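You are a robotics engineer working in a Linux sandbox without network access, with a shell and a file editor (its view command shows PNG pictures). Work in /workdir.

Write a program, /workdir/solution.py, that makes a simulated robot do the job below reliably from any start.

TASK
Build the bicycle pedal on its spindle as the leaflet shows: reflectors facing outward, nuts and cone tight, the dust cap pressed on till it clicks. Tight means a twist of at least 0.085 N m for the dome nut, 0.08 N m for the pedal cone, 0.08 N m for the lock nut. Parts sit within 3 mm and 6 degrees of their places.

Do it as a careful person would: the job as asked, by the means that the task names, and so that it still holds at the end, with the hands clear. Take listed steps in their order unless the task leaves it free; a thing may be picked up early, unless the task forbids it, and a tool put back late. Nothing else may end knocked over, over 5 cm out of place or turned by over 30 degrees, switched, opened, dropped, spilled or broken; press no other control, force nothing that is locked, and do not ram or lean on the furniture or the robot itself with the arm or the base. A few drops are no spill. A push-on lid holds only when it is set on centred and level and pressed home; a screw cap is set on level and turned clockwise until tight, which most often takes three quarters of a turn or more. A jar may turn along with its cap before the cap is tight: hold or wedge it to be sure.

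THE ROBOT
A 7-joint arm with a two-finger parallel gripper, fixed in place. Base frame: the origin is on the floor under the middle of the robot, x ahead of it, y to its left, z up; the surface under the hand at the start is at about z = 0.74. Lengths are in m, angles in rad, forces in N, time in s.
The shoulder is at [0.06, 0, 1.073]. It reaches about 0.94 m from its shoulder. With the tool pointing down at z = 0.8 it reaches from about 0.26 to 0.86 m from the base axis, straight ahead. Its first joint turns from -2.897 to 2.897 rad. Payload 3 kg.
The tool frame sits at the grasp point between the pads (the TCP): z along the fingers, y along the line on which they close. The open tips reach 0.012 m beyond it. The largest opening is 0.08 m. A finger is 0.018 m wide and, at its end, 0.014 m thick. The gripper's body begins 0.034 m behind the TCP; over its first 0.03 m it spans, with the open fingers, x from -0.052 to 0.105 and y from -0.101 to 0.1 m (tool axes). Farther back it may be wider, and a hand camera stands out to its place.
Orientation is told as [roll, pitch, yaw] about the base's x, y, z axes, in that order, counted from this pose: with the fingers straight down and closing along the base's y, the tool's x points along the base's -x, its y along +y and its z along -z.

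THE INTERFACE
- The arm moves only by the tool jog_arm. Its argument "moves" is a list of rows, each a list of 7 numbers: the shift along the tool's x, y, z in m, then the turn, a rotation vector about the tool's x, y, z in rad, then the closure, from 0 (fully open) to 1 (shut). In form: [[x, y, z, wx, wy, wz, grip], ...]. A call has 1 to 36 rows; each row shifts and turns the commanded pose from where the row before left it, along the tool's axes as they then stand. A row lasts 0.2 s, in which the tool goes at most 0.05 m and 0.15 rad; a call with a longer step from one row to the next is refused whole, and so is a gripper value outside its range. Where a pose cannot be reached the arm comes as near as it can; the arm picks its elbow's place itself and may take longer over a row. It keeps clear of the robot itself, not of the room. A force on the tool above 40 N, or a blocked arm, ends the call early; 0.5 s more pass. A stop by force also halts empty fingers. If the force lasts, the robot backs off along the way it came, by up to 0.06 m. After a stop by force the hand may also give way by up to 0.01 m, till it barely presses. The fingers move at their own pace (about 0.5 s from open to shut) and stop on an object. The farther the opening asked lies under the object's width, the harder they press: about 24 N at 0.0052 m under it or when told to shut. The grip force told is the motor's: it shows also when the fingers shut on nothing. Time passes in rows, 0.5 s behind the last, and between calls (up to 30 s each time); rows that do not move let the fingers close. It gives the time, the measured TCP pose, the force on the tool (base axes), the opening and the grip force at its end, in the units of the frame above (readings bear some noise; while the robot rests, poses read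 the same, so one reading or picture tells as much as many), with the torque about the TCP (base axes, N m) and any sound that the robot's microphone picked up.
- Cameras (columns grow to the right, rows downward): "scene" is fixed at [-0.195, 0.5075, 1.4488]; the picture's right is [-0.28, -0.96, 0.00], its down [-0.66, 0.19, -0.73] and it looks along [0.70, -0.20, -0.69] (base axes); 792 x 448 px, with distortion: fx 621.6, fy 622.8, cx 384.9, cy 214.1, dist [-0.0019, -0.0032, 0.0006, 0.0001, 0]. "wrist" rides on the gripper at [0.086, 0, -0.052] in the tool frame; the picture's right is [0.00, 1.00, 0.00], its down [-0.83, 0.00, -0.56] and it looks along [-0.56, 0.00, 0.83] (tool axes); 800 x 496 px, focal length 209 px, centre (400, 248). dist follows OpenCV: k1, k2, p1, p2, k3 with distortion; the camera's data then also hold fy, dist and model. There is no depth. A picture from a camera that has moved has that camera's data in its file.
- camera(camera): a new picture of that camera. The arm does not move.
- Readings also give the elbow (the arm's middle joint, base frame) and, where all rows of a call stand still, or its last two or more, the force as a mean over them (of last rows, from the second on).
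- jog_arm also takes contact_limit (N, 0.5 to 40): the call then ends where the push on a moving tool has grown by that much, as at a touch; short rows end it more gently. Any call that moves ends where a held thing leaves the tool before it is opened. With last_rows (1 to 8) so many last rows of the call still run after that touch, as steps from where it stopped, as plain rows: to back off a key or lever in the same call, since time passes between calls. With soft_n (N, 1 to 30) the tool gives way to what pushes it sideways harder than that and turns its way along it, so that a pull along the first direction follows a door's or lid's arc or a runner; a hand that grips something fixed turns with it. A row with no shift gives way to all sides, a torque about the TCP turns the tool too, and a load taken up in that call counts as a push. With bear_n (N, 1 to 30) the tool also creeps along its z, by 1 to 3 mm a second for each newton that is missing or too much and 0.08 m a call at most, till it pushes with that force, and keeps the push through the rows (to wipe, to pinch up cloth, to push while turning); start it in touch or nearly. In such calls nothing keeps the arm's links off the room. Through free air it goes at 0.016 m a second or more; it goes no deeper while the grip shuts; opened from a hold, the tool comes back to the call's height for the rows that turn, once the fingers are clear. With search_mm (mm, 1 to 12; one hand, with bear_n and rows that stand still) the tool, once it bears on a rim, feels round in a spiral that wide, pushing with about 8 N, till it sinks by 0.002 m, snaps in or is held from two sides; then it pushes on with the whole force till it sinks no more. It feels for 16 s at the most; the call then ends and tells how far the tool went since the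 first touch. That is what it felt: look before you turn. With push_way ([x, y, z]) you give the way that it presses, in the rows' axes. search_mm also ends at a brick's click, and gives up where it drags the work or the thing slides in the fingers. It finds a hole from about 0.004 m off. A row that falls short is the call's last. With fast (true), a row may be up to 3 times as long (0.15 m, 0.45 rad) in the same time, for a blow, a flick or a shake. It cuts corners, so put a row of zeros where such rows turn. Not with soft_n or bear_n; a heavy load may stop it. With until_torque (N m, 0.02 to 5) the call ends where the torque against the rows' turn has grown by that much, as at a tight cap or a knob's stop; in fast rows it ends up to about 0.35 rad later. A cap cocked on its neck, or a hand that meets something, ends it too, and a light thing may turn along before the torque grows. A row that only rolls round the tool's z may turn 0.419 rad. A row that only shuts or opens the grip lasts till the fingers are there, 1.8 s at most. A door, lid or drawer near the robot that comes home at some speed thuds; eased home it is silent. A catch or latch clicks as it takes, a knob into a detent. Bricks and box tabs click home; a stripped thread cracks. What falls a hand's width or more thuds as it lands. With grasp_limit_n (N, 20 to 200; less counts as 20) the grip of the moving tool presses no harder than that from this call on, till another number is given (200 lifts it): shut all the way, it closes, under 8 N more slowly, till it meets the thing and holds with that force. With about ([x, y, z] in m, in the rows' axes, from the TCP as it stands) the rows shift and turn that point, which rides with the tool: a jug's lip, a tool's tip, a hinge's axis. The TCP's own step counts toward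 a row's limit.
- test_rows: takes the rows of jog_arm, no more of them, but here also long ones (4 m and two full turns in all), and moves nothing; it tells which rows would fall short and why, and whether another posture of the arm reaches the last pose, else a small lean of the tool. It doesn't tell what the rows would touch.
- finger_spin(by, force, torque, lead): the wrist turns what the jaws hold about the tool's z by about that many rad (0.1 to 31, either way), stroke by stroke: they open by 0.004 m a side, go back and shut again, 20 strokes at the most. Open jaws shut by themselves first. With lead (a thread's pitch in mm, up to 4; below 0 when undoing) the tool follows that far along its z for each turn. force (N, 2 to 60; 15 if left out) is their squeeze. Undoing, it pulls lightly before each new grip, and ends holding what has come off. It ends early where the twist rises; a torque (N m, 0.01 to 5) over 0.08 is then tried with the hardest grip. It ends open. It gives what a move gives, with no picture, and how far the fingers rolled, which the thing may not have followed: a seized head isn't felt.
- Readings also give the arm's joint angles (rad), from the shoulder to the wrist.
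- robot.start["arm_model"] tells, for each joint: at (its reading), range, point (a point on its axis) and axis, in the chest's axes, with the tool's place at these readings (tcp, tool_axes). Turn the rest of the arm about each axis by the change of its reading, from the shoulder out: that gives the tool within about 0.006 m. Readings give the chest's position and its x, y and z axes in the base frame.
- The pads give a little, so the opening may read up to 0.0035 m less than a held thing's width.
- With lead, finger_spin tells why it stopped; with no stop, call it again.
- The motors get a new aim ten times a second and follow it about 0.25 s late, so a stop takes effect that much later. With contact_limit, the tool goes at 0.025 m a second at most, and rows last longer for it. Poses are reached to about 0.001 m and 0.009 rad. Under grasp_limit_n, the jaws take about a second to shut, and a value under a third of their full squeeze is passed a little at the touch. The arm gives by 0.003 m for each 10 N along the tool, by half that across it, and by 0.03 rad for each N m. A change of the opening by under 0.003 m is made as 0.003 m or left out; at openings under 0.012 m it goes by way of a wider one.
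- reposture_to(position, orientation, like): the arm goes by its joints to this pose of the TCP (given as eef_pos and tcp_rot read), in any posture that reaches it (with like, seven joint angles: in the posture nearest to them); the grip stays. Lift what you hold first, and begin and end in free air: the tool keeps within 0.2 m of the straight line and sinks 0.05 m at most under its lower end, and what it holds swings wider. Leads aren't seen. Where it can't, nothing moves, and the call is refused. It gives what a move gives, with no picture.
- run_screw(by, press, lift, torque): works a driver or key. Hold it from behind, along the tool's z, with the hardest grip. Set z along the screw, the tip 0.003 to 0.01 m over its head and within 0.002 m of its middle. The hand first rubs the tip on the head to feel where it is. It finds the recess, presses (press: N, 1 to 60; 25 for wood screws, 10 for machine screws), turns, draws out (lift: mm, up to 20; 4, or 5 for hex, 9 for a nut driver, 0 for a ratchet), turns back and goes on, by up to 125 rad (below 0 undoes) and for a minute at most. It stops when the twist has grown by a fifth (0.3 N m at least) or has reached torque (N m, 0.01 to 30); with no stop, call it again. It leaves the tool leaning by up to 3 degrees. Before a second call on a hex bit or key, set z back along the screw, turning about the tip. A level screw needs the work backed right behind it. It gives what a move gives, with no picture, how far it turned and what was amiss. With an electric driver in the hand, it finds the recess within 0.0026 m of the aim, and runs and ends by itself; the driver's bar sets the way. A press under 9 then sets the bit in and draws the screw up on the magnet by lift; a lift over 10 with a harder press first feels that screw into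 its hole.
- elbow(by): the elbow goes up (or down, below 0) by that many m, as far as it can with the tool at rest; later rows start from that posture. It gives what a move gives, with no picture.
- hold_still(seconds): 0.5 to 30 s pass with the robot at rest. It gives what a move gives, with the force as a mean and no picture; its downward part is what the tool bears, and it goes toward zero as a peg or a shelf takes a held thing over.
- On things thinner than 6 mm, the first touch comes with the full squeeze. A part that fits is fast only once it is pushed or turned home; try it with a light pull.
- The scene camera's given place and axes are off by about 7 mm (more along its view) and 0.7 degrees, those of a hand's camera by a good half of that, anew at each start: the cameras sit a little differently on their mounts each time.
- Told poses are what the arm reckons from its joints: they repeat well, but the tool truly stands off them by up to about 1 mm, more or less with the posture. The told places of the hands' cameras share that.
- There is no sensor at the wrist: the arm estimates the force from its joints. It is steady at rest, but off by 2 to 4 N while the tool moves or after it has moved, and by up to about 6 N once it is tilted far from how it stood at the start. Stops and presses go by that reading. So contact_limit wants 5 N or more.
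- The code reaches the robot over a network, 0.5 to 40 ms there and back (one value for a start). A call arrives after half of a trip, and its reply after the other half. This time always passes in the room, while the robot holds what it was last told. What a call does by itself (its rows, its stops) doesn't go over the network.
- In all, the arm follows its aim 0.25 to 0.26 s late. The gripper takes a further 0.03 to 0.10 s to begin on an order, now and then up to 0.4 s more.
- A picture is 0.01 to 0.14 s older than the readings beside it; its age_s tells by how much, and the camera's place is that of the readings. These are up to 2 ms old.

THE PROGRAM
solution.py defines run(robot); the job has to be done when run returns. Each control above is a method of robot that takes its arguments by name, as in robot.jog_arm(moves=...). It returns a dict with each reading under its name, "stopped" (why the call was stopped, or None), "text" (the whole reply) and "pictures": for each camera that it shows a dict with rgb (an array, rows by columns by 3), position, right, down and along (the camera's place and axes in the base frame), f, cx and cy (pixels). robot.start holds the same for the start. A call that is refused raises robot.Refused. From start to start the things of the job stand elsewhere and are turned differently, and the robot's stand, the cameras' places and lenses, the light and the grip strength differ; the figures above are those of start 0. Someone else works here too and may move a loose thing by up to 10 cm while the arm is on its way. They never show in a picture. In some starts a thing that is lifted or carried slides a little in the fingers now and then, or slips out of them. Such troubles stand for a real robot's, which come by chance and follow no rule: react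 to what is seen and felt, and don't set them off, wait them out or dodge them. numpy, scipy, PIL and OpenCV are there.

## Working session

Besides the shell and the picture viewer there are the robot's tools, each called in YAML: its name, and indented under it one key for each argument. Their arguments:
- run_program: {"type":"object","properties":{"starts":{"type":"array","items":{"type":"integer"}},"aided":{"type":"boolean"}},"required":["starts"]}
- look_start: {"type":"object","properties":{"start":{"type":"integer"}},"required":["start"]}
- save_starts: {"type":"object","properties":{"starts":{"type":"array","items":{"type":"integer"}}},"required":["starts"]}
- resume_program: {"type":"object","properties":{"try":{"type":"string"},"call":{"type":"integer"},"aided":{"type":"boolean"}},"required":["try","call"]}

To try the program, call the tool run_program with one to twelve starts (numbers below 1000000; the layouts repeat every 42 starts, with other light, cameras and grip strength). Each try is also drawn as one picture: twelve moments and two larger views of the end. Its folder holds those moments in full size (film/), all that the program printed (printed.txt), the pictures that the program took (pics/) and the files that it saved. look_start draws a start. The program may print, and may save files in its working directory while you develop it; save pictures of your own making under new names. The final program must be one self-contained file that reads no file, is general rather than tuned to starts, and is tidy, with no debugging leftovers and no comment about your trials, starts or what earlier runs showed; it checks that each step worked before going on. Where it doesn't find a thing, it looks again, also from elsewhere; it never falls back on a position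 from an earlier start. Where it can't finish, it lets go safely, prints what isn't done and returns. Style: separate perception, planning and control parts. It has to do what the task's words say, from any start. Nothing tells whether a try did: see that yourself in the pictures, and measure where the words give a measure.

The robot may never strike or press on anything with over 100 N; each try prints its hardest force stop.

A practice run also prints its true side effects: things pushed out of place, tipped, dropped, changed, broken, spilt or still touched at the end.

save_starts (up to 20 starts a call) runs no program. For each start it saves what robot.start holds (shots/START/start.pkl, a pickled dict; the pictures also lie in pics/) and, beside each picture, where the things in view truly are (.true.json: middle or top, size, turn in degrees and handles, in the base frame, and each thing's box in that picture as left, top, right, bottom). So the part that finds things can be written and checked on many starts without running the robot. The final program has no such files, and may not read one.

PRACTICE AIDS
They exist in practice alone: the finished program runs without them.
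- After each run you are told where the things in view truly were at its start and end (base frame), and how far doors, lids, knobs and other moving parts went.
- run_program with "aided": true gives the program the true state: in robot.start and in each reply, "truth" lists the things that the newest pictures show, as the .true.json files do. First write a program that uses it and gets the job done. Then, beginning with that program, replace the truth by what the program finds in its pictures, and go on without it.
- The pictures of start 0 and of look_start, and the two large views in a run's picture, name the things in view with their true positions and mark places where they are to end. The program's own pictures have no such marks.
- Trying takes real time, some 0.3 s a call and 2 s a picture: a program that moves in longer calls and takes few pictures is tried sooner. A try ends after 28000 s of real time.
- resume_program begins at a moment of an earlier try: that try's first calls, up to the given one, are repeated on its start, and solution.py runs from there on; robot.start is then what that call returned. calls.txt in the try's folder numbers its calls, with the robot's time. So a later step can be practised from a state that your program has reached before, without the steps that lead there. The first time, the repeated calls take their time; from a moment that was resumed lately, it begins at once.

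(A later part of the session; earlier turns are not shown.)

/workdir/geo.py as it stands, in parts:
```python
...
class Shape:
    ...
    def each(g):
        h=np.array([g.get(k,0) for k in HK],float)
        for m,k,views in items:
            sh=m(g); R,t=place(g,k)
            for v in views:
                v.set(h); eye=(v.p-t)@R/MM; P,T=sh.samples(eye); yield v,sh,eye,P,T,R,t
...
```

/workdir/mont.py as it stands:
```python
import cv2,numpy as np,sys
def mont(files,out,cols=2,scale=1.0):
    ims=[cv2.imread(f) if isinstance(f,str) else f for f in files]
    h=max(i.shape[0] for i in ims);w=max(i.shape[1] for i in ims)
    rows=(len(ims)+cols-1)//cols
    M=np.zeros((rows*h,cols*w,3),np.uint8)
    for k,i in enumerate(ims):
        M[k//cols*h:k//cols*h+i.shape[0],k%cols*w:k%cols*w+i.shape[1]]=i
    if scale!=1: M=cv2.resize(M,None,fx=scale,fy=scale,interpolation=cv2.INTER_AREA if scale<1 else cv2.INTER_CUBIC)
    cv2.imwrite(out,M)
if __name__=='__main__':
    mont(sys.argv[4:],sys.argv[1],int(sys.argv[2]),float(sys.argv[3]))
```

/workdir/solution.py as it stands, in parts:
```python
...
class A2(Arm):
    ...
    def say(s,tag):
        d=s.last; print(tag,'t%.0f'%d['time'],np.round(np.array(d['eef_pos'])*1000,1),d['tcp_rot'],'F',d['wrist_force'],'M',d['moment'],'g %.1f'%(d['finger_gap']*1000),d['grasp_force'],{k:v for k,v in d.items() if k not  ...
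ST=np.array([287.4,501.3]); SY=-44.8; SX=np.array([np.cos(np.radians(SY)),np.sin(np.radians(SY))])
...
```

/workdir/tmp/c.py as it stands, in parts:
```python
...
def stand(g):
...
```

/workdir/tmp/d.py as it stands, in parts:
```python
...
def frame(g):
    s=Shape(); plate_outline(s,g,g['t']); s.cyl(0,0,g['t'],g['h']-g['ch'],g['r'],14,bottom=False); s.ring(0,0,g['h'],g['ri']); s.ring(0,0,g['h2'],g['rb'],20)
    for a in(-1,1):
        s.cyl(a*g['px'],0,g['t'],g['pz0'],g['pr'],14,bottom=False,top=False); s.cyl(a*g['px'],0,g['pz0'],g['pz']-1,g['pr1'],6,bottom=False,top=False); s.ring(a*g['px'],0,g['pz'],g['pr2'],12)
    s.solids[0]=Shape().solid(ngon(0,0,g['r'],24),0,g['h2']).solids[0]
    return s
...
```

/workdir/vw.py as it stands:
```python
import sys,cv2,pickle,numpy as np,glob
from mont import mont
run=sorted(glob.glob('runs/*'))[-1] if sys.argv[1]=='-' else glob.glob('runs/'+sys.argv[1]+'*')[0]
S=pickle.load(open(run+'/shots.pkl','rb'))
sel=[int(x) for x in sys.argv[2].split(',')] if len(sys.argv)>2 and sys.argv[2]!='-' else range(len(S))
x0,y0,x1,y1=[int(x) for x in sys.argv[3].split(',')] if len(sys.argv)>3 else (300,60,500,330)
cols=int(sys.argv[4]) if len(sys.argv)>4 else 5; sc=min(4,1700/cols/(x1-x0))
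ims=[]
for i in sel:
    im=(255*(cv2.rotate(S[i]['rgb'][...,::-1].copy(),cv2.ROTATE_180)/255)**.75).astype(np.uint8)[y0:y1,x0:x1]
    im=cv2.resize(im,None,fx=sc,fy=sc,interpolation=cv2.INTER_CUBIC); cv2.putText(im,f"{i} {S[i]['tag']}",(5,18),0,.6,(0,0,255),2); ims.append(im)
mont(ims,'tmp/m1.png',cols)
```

```bash
cd /workdir
mkdir -p src; cat > src/a_geometry.py <<'E'
"""Builds the rubber-block bicycle pedal on its spindle.

Lengths are in mm, angles in rad, and poses are 4x4 matrices in the base frame.
"""
from dataclasses import dataclass, field

import cv2
import numpy as np
from numpy import pi
from numpy.linalg import inv, norm
from scipy.ndimage import gaussian_filter1d
from scipy.spatial.transform import Rotation


# ======================================================================================
# Geometry
# ======================================================================================

def shift(x=0.0, y=0.0, z=0.0):
    pose = np.eye(4)
    pose[:3, 3] = x, y, z
    return pose


def turn(x=0.0, y=0.0, z=0.0):
    pose = np.eye(4)
    pose[:3, :3] = Rotation.from_rotvec([x, y, z]).as_matrix()
    return pose


def make_pose(axes, place):
    pose = shift(*place)
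    pose[:3, :3] = Rotation.from_matrix(axes).as_matrix()
    return pose


def upright(x, y, z, yaw=0.0):
    return shift(x, y, z) @ turn(z=yaw)


def carry(pose, points):
    return np.asarray(points) @ pose[:3, :3].T + pose[:3, 3]


def rotvec(pose):
    return Rotation.from_matrix(pose[:3, :3]).as_rotvec()


def yaw_of(pose):
    return np.arctan2(pose[1, 0], pose[0, 0])


def tilt_of(pose):
    return np.arccos(np.clip(pose[2, 2], -1, 1))


def wrap(angle, period=2 * pi):
    return (angle + period / 2) % period - period / 2


def polygon(radius, sides, x=0.0, y=0.0, phase=0.0):
    angles = phase + np.arange(sides) * 2 * pi / sides
    return np.c_[x + radius * np.cos(angles), y + radius * np.sin(angles)]


def rectangle(x0, x1, y0, y1):
    return np.array([[x0, y0], [x1, y0], [x1, y1], [x0, y1]], float)


class Shape:
    """A rigid model: sampled sharp edges, upright round rods, and convex solids that hide them."""

    def __init__(self):
        self.points, self.tangents, self.rods, self.solids = [], [], [], []

    def line(self, start, end, count):
        start, end = np.array(start, float), np.array(end, float)
        self.points += [start + t * (end - start) for t in (np.arange(count) + 1) / (count + 1)]
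        self.tangents += [(end - start) / norm(end - start)] * count
        return self

    def arc(self, radius, z, angles, x=0.0, y=0.0):
        self.points += [[x + radius * np.cos(a), y + radius * np.sin(a), z] for a in angles]
        self.tangents += [[-np.sin(a), np.cos(a), 0] for a in angles]
        return self

    def ring(self, radius, z, count, x=0.0, y=0.0):
        return self.arc(radius, z, np.arange(count) * 2 * pi / count, x, y)

    def outline(self, corners, z, spacing):
        for a, b in zip(corners, np.roll(corners, -1, 0)):
            self.line([*a, z], [*b, z], max(2, round(norm(b - a) / spacing)))
        return self

    def solid(self, corners, z0, z1, pose=np.eye(4)):
        sides = np.roll(corners, -1, 0) - corners
        normals = np.c_[sides[:, 1], -sides[:, 0]] / norm(sides, axis=1)[:, None]
        limits = np.r_[(normals * corners).sum(1), z1, -z0]
        normals = np.r_[np.c_[normals, np.zeros(len(normals))], [[0, 0, 1], [0, 0, -1]]] @ pose[:3, :3].T
        self.solids.append((normals, limits + normals @ pose[:3, 3]))
        return self

    def uprights(self, corners, z0, z1, count):
        for corner in corners:
            self.line([*corner, z0], [*corner, z1], count)
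        return self

    def rod(self, radius, z0, z1, count, x=0.0, y=0.0):
        self.rods.append((x, y, radius, np.linspace(z0, z1, count + 2)[1:-1]))
        return self.solid(polygon(radius, 16, x, y), z0, z1)

    def edges(self, eye):
        """Points and tangents of all edges, with the rods' outlines as seen from eye."""
        points, tangents = [np.reshape(self.points, (-1, 3))], [np.reshape(self.tangents, (-1, 3))]
        for x, y, radius, heights in self.rods:
            way = eye[:2] - [x, y]
            half = np.arccos(min(1, radius / norm(way)))
            for angle in np.arctan2(way[1], way[0]) + np.array([-half, half]):
                foot = [x + radius * np.cos(angle), y + radius * np.sin(angle), 0]
                points.append(foot + np.outer(heights, [0, 0, 1]))
                tangents.append(np.tile([0, 0, 1.0], (len(heights), 1)))
        return np.concatenate(points), np.concatenate(tangents)

    def hides(self, points, eye, grow=-0.25):
        hidden = np.zeros(len(points), bool)
        for normals, limits in self.solids:
            outside, rate = points @ normals.T - limits - grow, (eye - points) @ normals.T
            crossing = -outside / np.where(rate == 0, 1e-12, rate)
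            enter = np.where(rate < 0, crossing, 0).max(1).clip(min=0)
            leave = np.where(rate >= 0, crossing, 1).min(1).clip(max=1)
            hidden |= enter < leave
        return hidden

    def distance(self, points):
        """A lower bound of each point's distance from the solids, below zero inside them."""
        return np.min([(points @ normals.T - limits).max(-1) for normals, limits in self.solids], axis=0)


# ---- The kit. Each part has its origin at the foot of its bore, and z up. ----

TABLE_Z = 740.0
SPINDLE_TIP = 143.0
ROD_X, ROD_TIP = 28.0, 83.0
SIDES = (-1, 1)


def stand_shape():
    shape = Shape()
    base, block = rectangle(-62, 62, -36, 36), rectangle(-31.4, 31.4, -20.5, 20.5)
    shape.outline(base, 0.5, 6).outline(base, 7.3, 6).solid(base, 0, 7.3)
    shape.outline(block, 28.6, 8).solid(block, 7, 28.6)
    for a in SIDES:
        for b in SIDES:
            shape.outline(polygon(5.2, 6, 49 * a, 23 * b, pi / 6), 11.6, 1.7)
            shape.rod(2.9, 29, 40, 3, 24 * a, 15.85 * b).ring(1.45, 41.4, 8, 24 * a, 15.85 * b)
    shape.rod(8.8, 29, 36.7, 2).ring(8.8, 36.7, 16)
    shape.rod(4.5, 37, 119.1, 24).ring(4.5, 119.1, 20)
    return shape.rod(3.95, 119, 141.2, 14).ring(3.95, 141.2, 20).ring(3.0, SPINDLE_TIP, 24)


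def add_plate(shape, z):
    for a in SIDES:
        shape.line([44 * a, -8, z], [44 * a, 8, z], 8).arc(15.5, z, a * np.linspace(1.02, 2.12, 8))
        for b in SIDES:
            shape.line([10 * a, 12.05 * b, z], [40 * a, 12.05 * b, z], 12)
            shape.arc(5, z, np.arctan2(b, a) + np.array([-0.45, 0, 0.45]), 39 * a, 7.05 * b)
    return shape.solid(rectangle(-44, 44, -12, 12), 0, z).solid(polygon(15.5, 16), 0, z)


def plate_shape():
    shape = add_plate(Shape(), 4).ring(12.45, 4, 36)
    return shape.ring(2.95, 4, 14, ROD_X).ring(2.95, 4, 14, -ROD_X)


def frame_shape():
    shape = add_plate(Shape(), 2.8)
    shape.rod(12, 3, 79.3, 14).ring(11.95, 82.3, 36).ring(10, 83.3, 32).ring(5.1, 79.3, 20)
    for side in SIDES:
        x = ROD_X * side
        shape.rod(2.5, 3, 72.5, 10, x).ring(2.5, 72.5, 12, x).rod(2.5, 72.5, 80.5, 5, x).ring(1.6, ROD_TIP, 12, x)
    return shape


def tread_shape():
    slot = np.array([[15, 5.5], [11.7, 5.5], [11.7, 8.5], [7.7, 8.5]])
    block = rectangle(-12, 15, -11.95, 11.95)
    top = np.r_[block[:2], slot * [1, -1], slot[::-1], block[2:]]
    shape = Shape().outline(top, 68, 1.8).ring(3.1, 68, 20).outline(block, 0, 3)
    return shape.uprights(block, 0, 68, 14).solid(block, 0, 68)


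def reflector_shape():
    back, lens = rectangle(-1.4, 1.4, -7.9, 7.9), rectangle(1.4, 4.8, -5, 5)
    shape = Shape().outline(back, 59, 1.2).outline(lens, 58.7, 1.2).outline(back, 0, 2)
    shape.uprights(back, 0, 59, 14).uprights(lens[1:3], 0, 58.7, 14)
    return shape.solid(back, 0, 59).solid(lens, 0, 58.7)


def race_shape():
    return Shape().ring(9.3, 4.1, 40).ring(4.85, 4.1, 28).ring(9.3, 0.9, 24).solid(polygon(9.3, 16), 0.9, 4.1)


def dome_shape():
    shape = Shape().ring(6.9, 0, 28).rod(7, 0, 10, 8)
    return shape.ring(6.6, 10.2, 28)


def cone_shape():
    return Shape().ring(9.9, 10, 36).ring(4.2, 10, 28).ring(9.9, 1.5, 28).rod(10, 1.5, 10, 5)


def lock_nut_shape():
    corners = polygon(8, 6)
    shape = Shape().outline(corners, 8, 1.3).ring(4.45, 8, 28).outline(corners, 0, 3)
    return shape.uprights(corners, 0, 8, 2).solid(corners, 0, 8)


def cap_shape():
    return Shape().ring(14.9, 0, 36).ring(14.9, 31.4, 36).rod(14.9, 0, 31.4, 14)


STAND, PLATE, FRAME, TREAD, REFLECTOR = stand_shape(), plate_shape(), frame_shape(), tread_shape(), reflector_shape()
RACE, DOME, CONE, LOCK_NUT, CAP = race_shape(), dome_shape(), cone_shape(), lock_nut_shape(), cap_shape()

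# ---- The hand, in the tool frame. ----

TIP = 12.0
OPEN = 80.0
CAMERA_MOUNT = make_pose(np.array([[0, 1, 0], [-0.8275, 0, -0.5615], [-0.5615, 0, 0.8275]]).T, (86, 0, -52))
POINTING_DOWN = turn(y=pi)


def tool_pose(place, heading, lean=0.0):
    """The hand camera looks along heading, and lean swings the fingertips that way."""
    return upright(*place, heading) @ turn(y=-lean) @ POINTING_DOWN


def heading_of(tool):
    return np.arctan2(-tool[0, 1], tool[1, 1])


def hand_shape(gap):
    shape = Shape().solid(rectangle(-24, 24, -101, 101), -90, -34)
    for side in SIDES:
        for inner, outer, z0, z1 in ((0, 13.5, -6, TIP), (7, 20, -16, -6), (10, 26, -34, -16)):
            y0, y1 = sorted((side * (gap / 2 + inner), side * (gap / 2 + outer)))
            shape.solid(rectangle(-9, 9, y0, y1), z0, z1)
    return shape
E
cat > src/b_fitting.py <<'E'


# ======================================================================================
# Perception
# ======================================================================================

class View:
    """A picture with its camera. For the hand camera, also the tool's pose and the jaws' opening."""

    def __init__(self, picture, mount=None, gap=None):
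        self.image = picture["rgb"].astype(np.float32)
        self.focal = np.array([picture["f"], picture.get("fy", picture["f"])])
        self.centre = np.array([picture["cx"], picture["cy"]]) - 0.5
        axes = np.array([picture["right"], picture["down"], picture["along"]]).T
        self.camera = make_pose(axes, 1000 * np.asarray(picture["position"]))
        self.hand = []
        if mount is not None:
            self.tool = self.camera @ inv(CAMERA_MOUNT)
            self.camera = self.tool @ mount
            self.hand = [(hand_shape(gap), self.tool)]

    @property
    def eye(self):
        return self.camera[:3, 3]

    def project(self, points):
        local = (points - self.eye) @ self.camera[:3, :3]
        return local[..., :2] / local[..., 2:].clip(min=1e-3) * self.focal + self.centre

    def frames(self, pixels, border=3):
        return ((pixels >= border) & (pixels < np.array(self.image.shape[1::-1]) - 1 - border)).all(-1)

    def blocked(self, points, things):
        hidden = np.zeros(len(points), bool)
        for shape, pose in [*self.hand, *things]:
            back = inv(pose)
            hidden |= shape.hides(carry(back, points), carry(back, self.eye), grow=0.5)
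        return hidden

    def model_edges(self, shape, pose, things=()):
        """The edge points of a shape that this view can show, their pixels and the edges' normals there."""
        eye = carry(inv(pose), self.eye)
        local, tangents = shape.edges(eye)
        points = carry(pose, local)
        pixels = self.project(points)
        along = self.project(carry(pose, local + 0.1 * tangents)) - pixels
        normals = along[:, ::-1] * [1, -1] / norm(along, axis=1, keepdims=True).clip(min=1e-9)
        shown = self.frames(pixels) & ~shape.hides(local, eye) & ~self.blocked(points, things)
        return points[shown], pixels[shown], normals[shown]

    def nearest_edges(self, pixels, normals, reach):
        """How far along each normal the picture has an edge, and how distinct that is (0 to 1)."""
        steps = np.arange(-reach - 2, reach + 2.01, 0.25)
        sideways = normals[:, ::-1] * [-1, 1]
        profile = 0
        for offset in (-0.8, 0, 0.8):
            places = (pixels + offset * sideways)[:, None] + steps[:, None] * normals[:, None]
            profile += cv2.remap(self.image, places.astype(np.float32), None, cv2.INTER_CUBIC,
                                 borderMode=cv2.BORDER_REPLICATE) / 3
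        slope = 4 * norm(gaussian_filter1d(profile, 2.0, axis=1, order=1), axis=2)
        before, middle, after, steps = slope[:, :-2], slope[:, 1:-1], slope[:, 2:], steps[1:-1]
        peaks = (middle >= before) & (middle > after) & (middle > 3) & (abs(steps) <= reach)
        merit = peaks * np.sqrt(middle) * np.exp(-0.72 * (steps / reach) ** 2)
        best = np.arange(len(pixels)), merit.argmax(1)
        a, b, c = before[best], middle[best], after[best]
        offsets = steps[best[1]] + 0.125 * (a - c) / np.minimum(a - 2 * b + c, -1e-6)
        return offsets.clip(-reach, reach), peaks[best] * b ** 2 / (b ** 2 + 100)


def nudged(pose, step):
    """The pose shifted along, and turned about, the base's axes at its own origin."""
    return shift(*(pose[:3, 3] + step[:3])) @ turn(*step[3:]) @ shift(*-pose[:3, 3]) @ pose


def edge_equations(view, shape, pose, things, reach):
    """Edge misses in pixels, their weights, and their derivatives by the shape's and the camera's pose."""
    points, pixels, normals = view.model_edges(shape, pose, things)
    if len(points) == 0:
        return np.zeros(0), np.zeros(0), np.zeros((0, 12))
    misses, weights = view.nearest_edges(pixels, normals, reach)
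    local = carry(inv(view.camera), points)
    across = normals * view.focal / local[:, 2:]
    by_local = np.c_[across, -(across * local[:, :2]).sum(1) / local[:, 2]]
    by_point = by_local @ view.camera[:3, :3].T
    return misses, weights, np.c_[by_point, np.cross(points - pose[:3, 3], by_point),
                                  -by_local, -np.cross(local, by_local)]


def robust_step(misses, weights, slopes, reach, sigma, so_far):
    """The parameter step that best explains the edge misses, held back by a prior of the given spread."""
    step = np.zeros(len(sigma))
    for _ in range(5):
        trust = weights / (1 + ((misses - slopes @ step) / (reach / 4)) ** 2) / (reach / 2) ** 2
        normal = (slopes.T * trust) @ slopes + np.diag(sigma ** -2.0)
        step = np.linalg.solve(normal, (slopes.T * trust) @ misses - so_far / sigma ** 2)
    return step


ON_TABLE = np.array([20, 20, 0.15, 1e-5, 1e-5, 0.5])
FINE, COARSE = (2.5, 2, 1.5, 1.5), (6, 5, 4, 3, 2.5, 2, 1.5, 1.5)


def fit_pose(shape, guess, views, sigma=ON_TABLE, reaches=FINE, things=(), axes=np.eye(3)):
    """Pulls a shape's edges onto those of the pictures; sigma is the guess's spread along and about axes."""
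    basis = np.kron(np.eye(2), axes)
    total = np.zeros(6)
    for reach in reaches:
        pose = nudged(guess, basis @ total)
        misses, weights, slopes = map(np.concatenate, zip(*(edge_equations(v, shape, pose, things, reach)
                                                            for v in views)))
        total += robust_step(misses, weights, slopes[:, :6] @ basis, reach, np.asarray(sigma, float), total)
    return nudged(guess, basis @ total)


def agreement(shape, pose, views, things=()):
    """The share of a shape's edges that the pictures show where they should be (0 to 1)."""
    misses, weights, _ = map(np.concatenate, zip(*(edge_equations(v, shape, pose, things, 1.5) for v in views)))
    return np.sum(np.sqrt(weights) * np.exp(-(misses / 0.8) ** 2)) / max(len(misses), 25)


def calibrate(stand, mount, views, reaches):
    """Finds the stand's pose and the hand camera's true mount together, from views all round the stand."""
    sigma = np.array([20, 20, 0.02, 1e-5, 1e-5, 0.5, 10, 10, 10, 0.03, 0.03, 0.03])
    total = np.zeros(12)
    for reach in (*reaches, None):
        pose, true_mount = nudged(stand, total[:6]), mount @ shift(*total[6:9]) @ turn(*total[9:])
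        for view in views:
            view.camera = view.tool @ true_mount
        if reach is None:
            return pose, true_mount
        misses, weights, slopes = map(np.concatenate, zip(*(edge_equations(v, STAND, pose, (), reach)
                                                            for v in views)))
        total += robust_step(misses, weights, slopes, reach, sigma, total)
E
cat > src/e_arm.py <<'E'


# ======================================================================================
# Control
# ======================================================================================

class Arm:
    """Moves the hand to poses in the base frame, keeping track of the pose last commanded."""

    def __init__(self, robot):
        self.robot, self.reading = robot, robot.start
        self.mount = CAMERA_MOUNT
        self.closure = float(np.clip(1 - self.gap / OPEN, 0, 1)) if self.reading["grasp_force"] < 5 else 1.0
        self.offset = np.zeros(3)
        self.aim = self.measured

    @property
    def gap(self):
        return 1000 * self.reading["finger_gap"]

    @property
    def force(self):
        return np.array(self.reading["wrist_force"])

    @property
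    def measured(self):
        """The tool's pose by the last reading, shifted into the frame in which the hand camera is told."""
        axes = Rotation.from_euler("xyz", self.reading["tcp_rot"]).as_matrix() @ POINTING_DOWN[:3, :3]
        return make_pose(axes, 1000 * np.array(self.reading["eef_pos"]) + self.offset)

    def look(self):
        view = View(self.robot.camera(camera="wrist")["pictures"]["wrist"], self.mount, self.gap)
        change = 0.8 * (view.tool - self.measured)[:3, 3]
        self.offset = self.offset + change
        self.aim = shift(*change) @ self.aim
        return view

    def rows_to(self, goals, stride, sweep):
        """Rows that lead straight from goal to goal, and the commanded pose after each."""
        rows, poses = [], [self.aim]
        for goal in goals:
            start = poses[-1]
            way, spin = (goal - start)[:3, 3], rotvec(inv(start) @ goal)
            count = max(1, int(np.ceil(max(norm(way) / stride, norm(spin) / sweep) - 1e-6)))
            for share in np.arange(1, count + 1) / count:
                step = inv(poses[-1]) @ shift(*(share * way)) @ start @ turn(*(share * spin))
                slide, swing = step[:3, 3].round(1), rotvec(step).round(3)
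                rows.append([*map(float, slide / 1000), *map(float, swing), self.closure])
                poses.append(poses[-1] @ shift(*slide) @ turn(*swing))
        return rows, poses

    def move(self, *goals, stride=40.0, sweep=0.14, **limits):
        """Returns whether the hand came to the last goal without a stop."""
        rows, poses = self.rows_to(goals, stride, sweep)
        for first in range(0, len(rows), 36):
            self.reading = self.robot.jog_arm(moves=rows[first:first + 36], **limits)
            if self.reading["stopped"]:
                self.aim = self.stop_pose(poses[first:first + 37])
                return False
        self.aim = poses[-1]
        slack = (self.measured - self.aim)[:3, 3]
        self.aim = shift(*(0.3 * slack * (norm(slack) < 1.5))) @ self.aim
        return True

    def stop_pose(self, poses):
        """After a stop, the commanded pose is that point of the rows' path which lies nearest to the tool."""
        measured, options = self.measured, []
        for start, end in zip(poses, poses[1:]):
            way, rest = (np.r_[step[:3, 3], 100 * rotvec(step)] for step in (inv(start) @ end, inv(start) @ measured))
            share = np.clip(way @ rest / max(way @ way, 1e-9), 0, 1)
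            options.append((norm(rest - share * way), start @ shift(*(share * way[:3])) @ turn(*(share * way[3:] / 100))))
        miss, pose = min(options, key=lambda option: option[0])
        return pose if miss < 3 else measured

    def jaws(self, gap, **limits):
        self.closure = float(np.clip(1 - gap / OPEN, 0, 1))
        self.reading = self.robot.jog_arm(moves=[[0.0] * 6 + [self.closure]], **limits)
E
cat > dev.py <<'E'

# ---- development helpers ----
import pickle
SHOTS=[]; LOG=open('log.txt','w')
class Spy:
    def __init__(s,robot): s.r=robot; s.start=robot.start; s.Refused=robot.Refused; s.last=robot.start; s.n=0
    def __getattr__(s,name):
        def call(**kw):
            d=getattr(s.r,name)(**kw); s.n+=1
            if name=='camera':
                p=dict(d['pictures'][kw['camera']]); p['tag']=str(s.n); p['cam']=kw['camera']; p['read']={k:v for k,v in s.last.items() if k not in('pictures','truth')}; p['truth']=d.get('truth'); SHOTS.append(p)
                LOG.write('%d camera %s shot %d\n'%(s.n,kw['camera'],len(SHOTS)-1))
            else:
                if 'eef_pos' in d: s.last=d
                LOG.write('%d %s %s %s\n'%(s.n,name,{k:(len(v) if k=='moves' else v) for k,v in kw.items()},brief(d)))
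            LOG.flush(); return d
        return call
def brief(d):
    if 'eef_pos' not in d: return d['text']
    x={k:v for k,v in d.items() if k not in ('stopped','text','time','eef_pos','tcp_rot','wrist_force','moment','finger_gap','grasp_force','joint angles','elbow',"joints allow a turn about the tool's z of",'chest position','chest axes','pictures','truth','mean force','arm_model')}
    return 't%.0f %s %s F%s M%s g%.1f/%.0f %s'%(d['time'],np.round(np.array(d['eef_pos'])*1000,1),d['tcp_rot'],d['wrist_force'],d['moment'],d['finger_gap']*1000,d['grasp_force'],str(x).replace('; the commanded pose now lies on the row\'s line, as far along as the tool got','').replace('the force on the tool changed by as much as was asked','touch') if x else '')
def dump(): pickle.dump(SHOTS,open('shots.pkl','wb'))
def tag(t): SHOTS[-1]['tag']=t
def ps(T): return '(%.2f %.2f %.2f yaw %.1f tilt %.1f %.1f)'%(*T[:3,3],np.degrees(yaw_of(T)),np.degrees(T[0,2]),np.degrees(T[1,2]))
E
cat > exp8.py <<'E'

D=np.radians
MOUNT8=CAMERA_MOUNT@shift(.71,-.55,4.26)@turn(0,-.00113,-.0017)
ST=upright(287.4,501.4,740,D(-44.8))
class X:
    def __init__(s,robot):
        s.robot=Spy(robot); s.a=Arm(s.robot); s.a.mount=MOUNT8
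    def say(s,t): print(t,brief(s.a.reading))
    def look(s,t=''): v=s.a.look(); tag(t); return v
    def up(s,z): s.a.move(shift(z=z-s.a.aim[2,3])@s.a.aim)
    def over(s,T,z):
        if s.a.aim[2,3]<z-1: s.up(z)
        s.a.move(shift(z=max(0,z-T[2,3]))@T,T,T)
    def pick(s,shape,guess,height,heading,gap,travel=900,name='',sigma=ON_TABLE,local=(0,0),force=200):
        a=s.a; a.jaws(gap)
        def g(P): return tool_pose(carry(P,[*local,height]),heading)
        s.over(shift(z=26)@g(guess)@shift(x=-25),travel); v=s.look(name+' top')
        P=fit_pose(shape,guess,[v],sigma,COARSE); a.move(shift(z=26)@g(P),g(P),g(P),stride=15); w=s.look(name+' pre')
        P=fit_pose(shape,P,[v,w],sigma); print(name,ps(P),'agree %.2f'%agreement(shape,P,[v,w]),'off',(inv(w.tool)@g(P))[:3,3].round(2))
        a.jaws(0,grasp_limit_n=force); s.say(name+' shut'); H=inv(w.tool)@P; H[1,3]+=-carry(H,[*local,height])[1]
        a.move(shift(z=25)@a.aim,stride=10); u=s.look(name+' held')
        Q=fit_pose(shape,u.tool@H,[u],[1,1,.05,.01,.03,.1],axes=u.tool[:3,:3]); print(' held change',(inv(u.tool)@Q-H)[:3,3].round(2),np.degrees(rotvec(inv(u.tool@H)@Q)).round(1),'agree %.2f'%agreement(shape,Q,[u]))
        return inv(u.tool)@Q
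    def hover(s,H,goal,travel,name=''):
        T=goal@inv(H); s.over(T,travel); v=s.look(name+' above'); e=(goal-v.tool@H)[:3,3]; print(name,'hover err',e.round(2))
        s.a.aim=shift(*-e)@T if False else s.a.aim
        return shift(*e)@s.a.aim
E
cat > body.py <<'E'
def run(robot):
    x=X(robot); a=x.a
    try:
        x.up(1000); p0=a.measured[:3,3]
        a.reading=x.robot.jog_arm(moves=[[0.00004,0,0,0,0,0.0004,0]]*36); print('round test',a.measured[:3,3]-p0,a.reading['tcp_rot']); a.aim=a.measured
        H=x.pick(RACE,upright(472.2,368,760,0),10,D(37),32,900,'race')
        T=x.hover(H,ST@shift(z=146)@turn(z=D(90-37)),900,'race')
        a.move(shift(z=-1)@T); a.move(shift(z=-32)@T,stride=3,contact_limit=6); x.say('race on'); a.jaws(32); x.up(900)
        H=x.pick(FRAME,upright(215,367.2,740,D(82.95)),80,D(82.95),40,900,'frame')
        T=x.hover(H,ST@shift(z=146)@turn(z=pi),975,'frame')
        a.move(shift(z=-1)@T); a.move(shift(z=-109)@T,stride=4,contact_limit=6); x.say('frame on'); a.jaws(40)
        V=[]
        for h in (135,45):
            x.over(tool_pose(ST[:3,3]+[0,0,165],D(h))@shift(x=-25),905); V.append(x.look('frame seen'))
        F=fit_pose(FRAME,ST@shift(z=39),V,[2,2,1,.02,.02,.1],COARSE,[(STAND,ST)]); print('frame in stand',ps(inv(ST)@F),agreement(FRAME,F,V))
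        for side,g in((-1,upright(76.15,572.9,740,D(-61.9))),(1,upright(288.8,574,740,D(-134.7)))):
            H=x.pick(TREAD,g,70,yaw_of(g)+pi,40,920,'tread')
            rod=carry(F,[28*side,0,ROD_TIP+3]); T=x.hover(H,upright(*rod,yaw_of(F)+(pi if side<0 else 0)),965,'tread')
            a.move(shift(z=-1)@T); a.move(shift(z=-85)@T,stride=4,contact_limit=6); x.say('tread on'); x.look('tread on'); a.jaws(36); x.up(910); x.look('after')
    finally: dump()
E
cat > mk.sh <<'E'
cat src/a_*.py src/b_*.py src/e_*.py dev.py exp8.py body.py > solution.py
E
sh mk.sh
```

```text
(no output)
```

run_program:
  starts: [8]

```text
start 8: the program ran to its end; ended at 90 s after 72 calls; force stops 0; side effects: none; picture: runs/011_start8/film.png
truly, at the start (base frame, m): pedal ball race middle [0.473, 0.367, 0.762], turned -53.0 degrees; pedal ball race middle [0.519, 0.41, 0.762], turned -53.0 degrees; pedal frame middle [0.216, 0.366, 0.782], turned 83.0 degrees; rubber tread middle [0.078, 0.571, 0.774], turned -62.0 degrees; pedal reflector middle [0.448, 0.506, 0.779], turned 127.0 degrees; rubber tread middle [0.289, 0.572, 0.774], turned -135.0 degrees; pedal reflector middle [0.477, 0.466, 0.779], turned -53.0 degrees; end plate middle [0.416, 0.439, 0.764], turned -53.0 degrees; dome nut middle [0.154, 0.66, 0.747], turned 131.0 degrees; dome nut middle [0.46, 0.289, 0.747], turned 20.0 degrees; pedal cone middle [0.313, 0.287, 0.745], turned -141.0 degrees; lock nut middle [0.374, 0.361, 0.744], turned 143.0 degrees; dust cap middle [0.175, 0.601, 0.757], turned -64.0 degrees; pedal parts board middle [0.458, 0.433, 0.753], turned -53.0 degrees; pedal leaflet middle [0.531, 0.661, 0.873], turned -40.0 degrees
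truly, at the end (base frame, m): pedal ball race middle [0.519, 0.41, 0.762], turned -53.0 degrees; pedal frame middle [0.289, 0.5, 0.821], turned 136.0 degrees; rubber tread middle [0.078, 0.573, 0.774], turned -61.0 degrees; pedal reflector middle [0.448, 0.506, 0.779], turned 127.0 degrees; rubber tread middle [0.31, 0.479, 0.816], turned -45.0 degrees; pedal reflector middle [0.477, 0.466, 0.779], turned -53.0 degrees; end plate middle [0.416, 0.439, 0.764], turned -53.0 degrees; dome nut middle [0.154, 0.66, 0.747], turned 131.0 degrees; dome nut middle [0.46, 0.289, 0.747], turned 20.0 degrees; pedal cone middle [0.313, 0.287, 0.745], turned -141.0 degrees; lock nut middle [0.374, 0.361, 0.744], turned 143.0 degrees; dust cap middle [0.175, 0.601, 0.757], turned -64.0 degrees; pedal parts board middle [0.458, 0.433, 0.753], turned -53.0 degrees; pedal leaflet middle [0.531, 0.661, 0.873], turned -40.0 degrees; snap ring middle [0.05, 0.795, 0.762], turned -45.0 degrees; hub ball race middle [0.004, 0.753, 0.762], turned -45.0 degrees
round test [ 0.  -0.2  0. ] [-0.002, 0.0, -0.009]
race (472.11 367.25 759.85 yaw -0.0 tilt 0.0 0.0) agree 0.68 off [ 0.02 -0.   -0.43]
race shut t15 [472.4 366.9 769.2] [0.003, 0.002, 0.642] F[-1.1, 0.7, -0.1] M[0.12, 0.1, 0.05] g17.8/29 
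 held change [0.08 0.14 0.  ] [-0.1  0.3 -0.1] agree 0.82
race hover err [-0.02 -0.91 -0.35]
race on t23 [288.7 500.7 868.3] [0.001, -0.007, 0.784] F[-1.3, 0.0, 0.0] M[0.03, -0.04, 0.05] g17.8/29 {'stopped in row 11': "touch"}
frame (214.89 366.68 739.96 yaw 83.1 tilt 0.0 -0.0) agree 0.69 off [0.51 0.14 0.25]
frame shut t30 [215.4 366.9 820. ] [0.002, -0.004, 1.442] F[-1.7, 1.6, -0.4] M[-0.14, -0.14, 0.16] g23.8/29 
 held change [-0.26  0.38 -0.01] [ 0.2 -0.3 -0. ] agree 0.72
frame hover err [-0.04  0.26 -0.15]
frame on t41 [287.5 502.2 862.9] [0.005, 0.002, 2.349] F[-2.5, -0.6, 0.2] M[0.04, -0.15, 0.11] g23.8/29 {'stopped in row 27': "touch"}
frame in stand (0.67 0.24 38.37 yaw -0.2 tilt 0.1 0.1) 0.7202217927849093
tread (76.53 572.89 739.62 yaw -62.1 tilt 0.0 -0.0) agree 0.79 off [0.56 0.58 0.18]
tread shut t55 [ 76.8 573.5 809.8] [0.0, 0.0, 2.058] F[-2.6, 0.5, -1.3] M[0.02, -0.18, 0.04] g22.6/29 
 held change [-0.18  0.56  0.01] [-0.4  0.  -1.5] agree 0.72
tread hover err [-0.11 -0.28  1.09]
tread on t67 [268.8 520.6 874.7] [-0.005, -0.002, -0.764] F[-1.4, 1.0, -1.0] M[-0.1, 0.02, 0.15] g0.0/22 {'stopped in row 17': "touch"}
tread (288.99 573.85 739.84 yaw -134.9 tilt 0.0 -0.0) agree 0.75 off [0.09 0.62 0.42]
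tread shut t76 [289.9 573.  810. ] [0.0, 0.0, 0.785] F[-0.2, -1.3, -0.5] M[0.17, -0.04, 0.02] g22.6/30 
 held change [-0.43  0.56  0.01] [-0.4  0.  -0.3] agree 0.72
tread hover err [ 0.49 -0.2  -0.05]
tread on t88 [309.  480.8 851.8] [-0.005, 0.0, 2.353] F[-0.6, -0.1, -0.1] M[0.14, 0.14, 0.23] g22.6/29 {'stopped in row 21': "touch"}
```

```bash
cd /workdir; sed -n '40,54p' runs/011_start8/log.txt | cut -c1-330; python3 vw.py - 10,11,12,13,14,15,18,19,20,21
```

```text
40 camera wrist shot 10
41 jog_arm {'moves': 5} t54 [ 76.7 573.5 809.7] [0.0, 0.0, 2.058] F[-2.8, 0.6, -1.2] M[0.0, -0.16, 0.04] g39.8/0 
42 camera wrist shot 11
43 jog_arm {'moves': 1, 'grasp_limit_n': 200} t55 [ 76.8 573.5 809.8] [0.0, 0.0, 2.058] F[-2.6, 0.5, -1.3] M[0.02, -0.18, 0.04] g22.6/29 
44 jog_arm {'moves': 3} t56 [ 76.3 573.1 835.3] [0.0, 0.002, 2.058] F[-1.9, 0.5, 0.4] M[0.02, -0.1, -0.07] g22.6/29 
45 camera wrist shot 12
46 jog_arm {'moves': 4} t57 [ 76.9 572.9 919.3] [0.0, 0.0, 2.058] F[-1.2, 0.1, 0.0] M[0.12, -0.06, -0.04] g0.0/22 {'stopped in row 3': 'the held thing left the tool; the commanded pose is now the measured one'}
47 jog_arm {'moves': 23} t62 [269.4 520.1 933.8] [-0.005, -0.002, -0.764] F[-1.6, 0.8, -0.3] M[-0.09, 0.05, 0.07] g0.0/22 
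48 camera wrist shot 13
49 jog_arm {'moves': 1} t63 [269.4 520.1 934. ] [-0.004, -0.002, -0.763] F[-1.5, 0.8, -0.2] M[-0.07, 0.02, 0.07] g0.0/23 
50 jog_arm {'moves': 21, 'contact_limit': 6} t67 [268.8 520.6 874.7] [-0.005, -0.002, -0.764] F[-1.4, 1.0, -1.0] M[-0.1, 0.02, 0.15] g0.0/22 {'stopped in row 17': "touch"}
51 camera wrist shot 14
52 jog_arm {'moves': 1} t68 [269.2 519.5 874.5] [-0.005, -0.002, -0.764] F[-1.9, 1.0, 0.0] M[-0.1, -0.05, 0.13] g36.0/0 
53 jog_arm {'moves': 1} t68 [269.  519.4 910.4] [-0.004, -0.002, -0.763] F[-1.0, 1.0, 1.0] M[0.07, -0.06, 0.0] g36.0/0 
54 camera wrist shot 15
```

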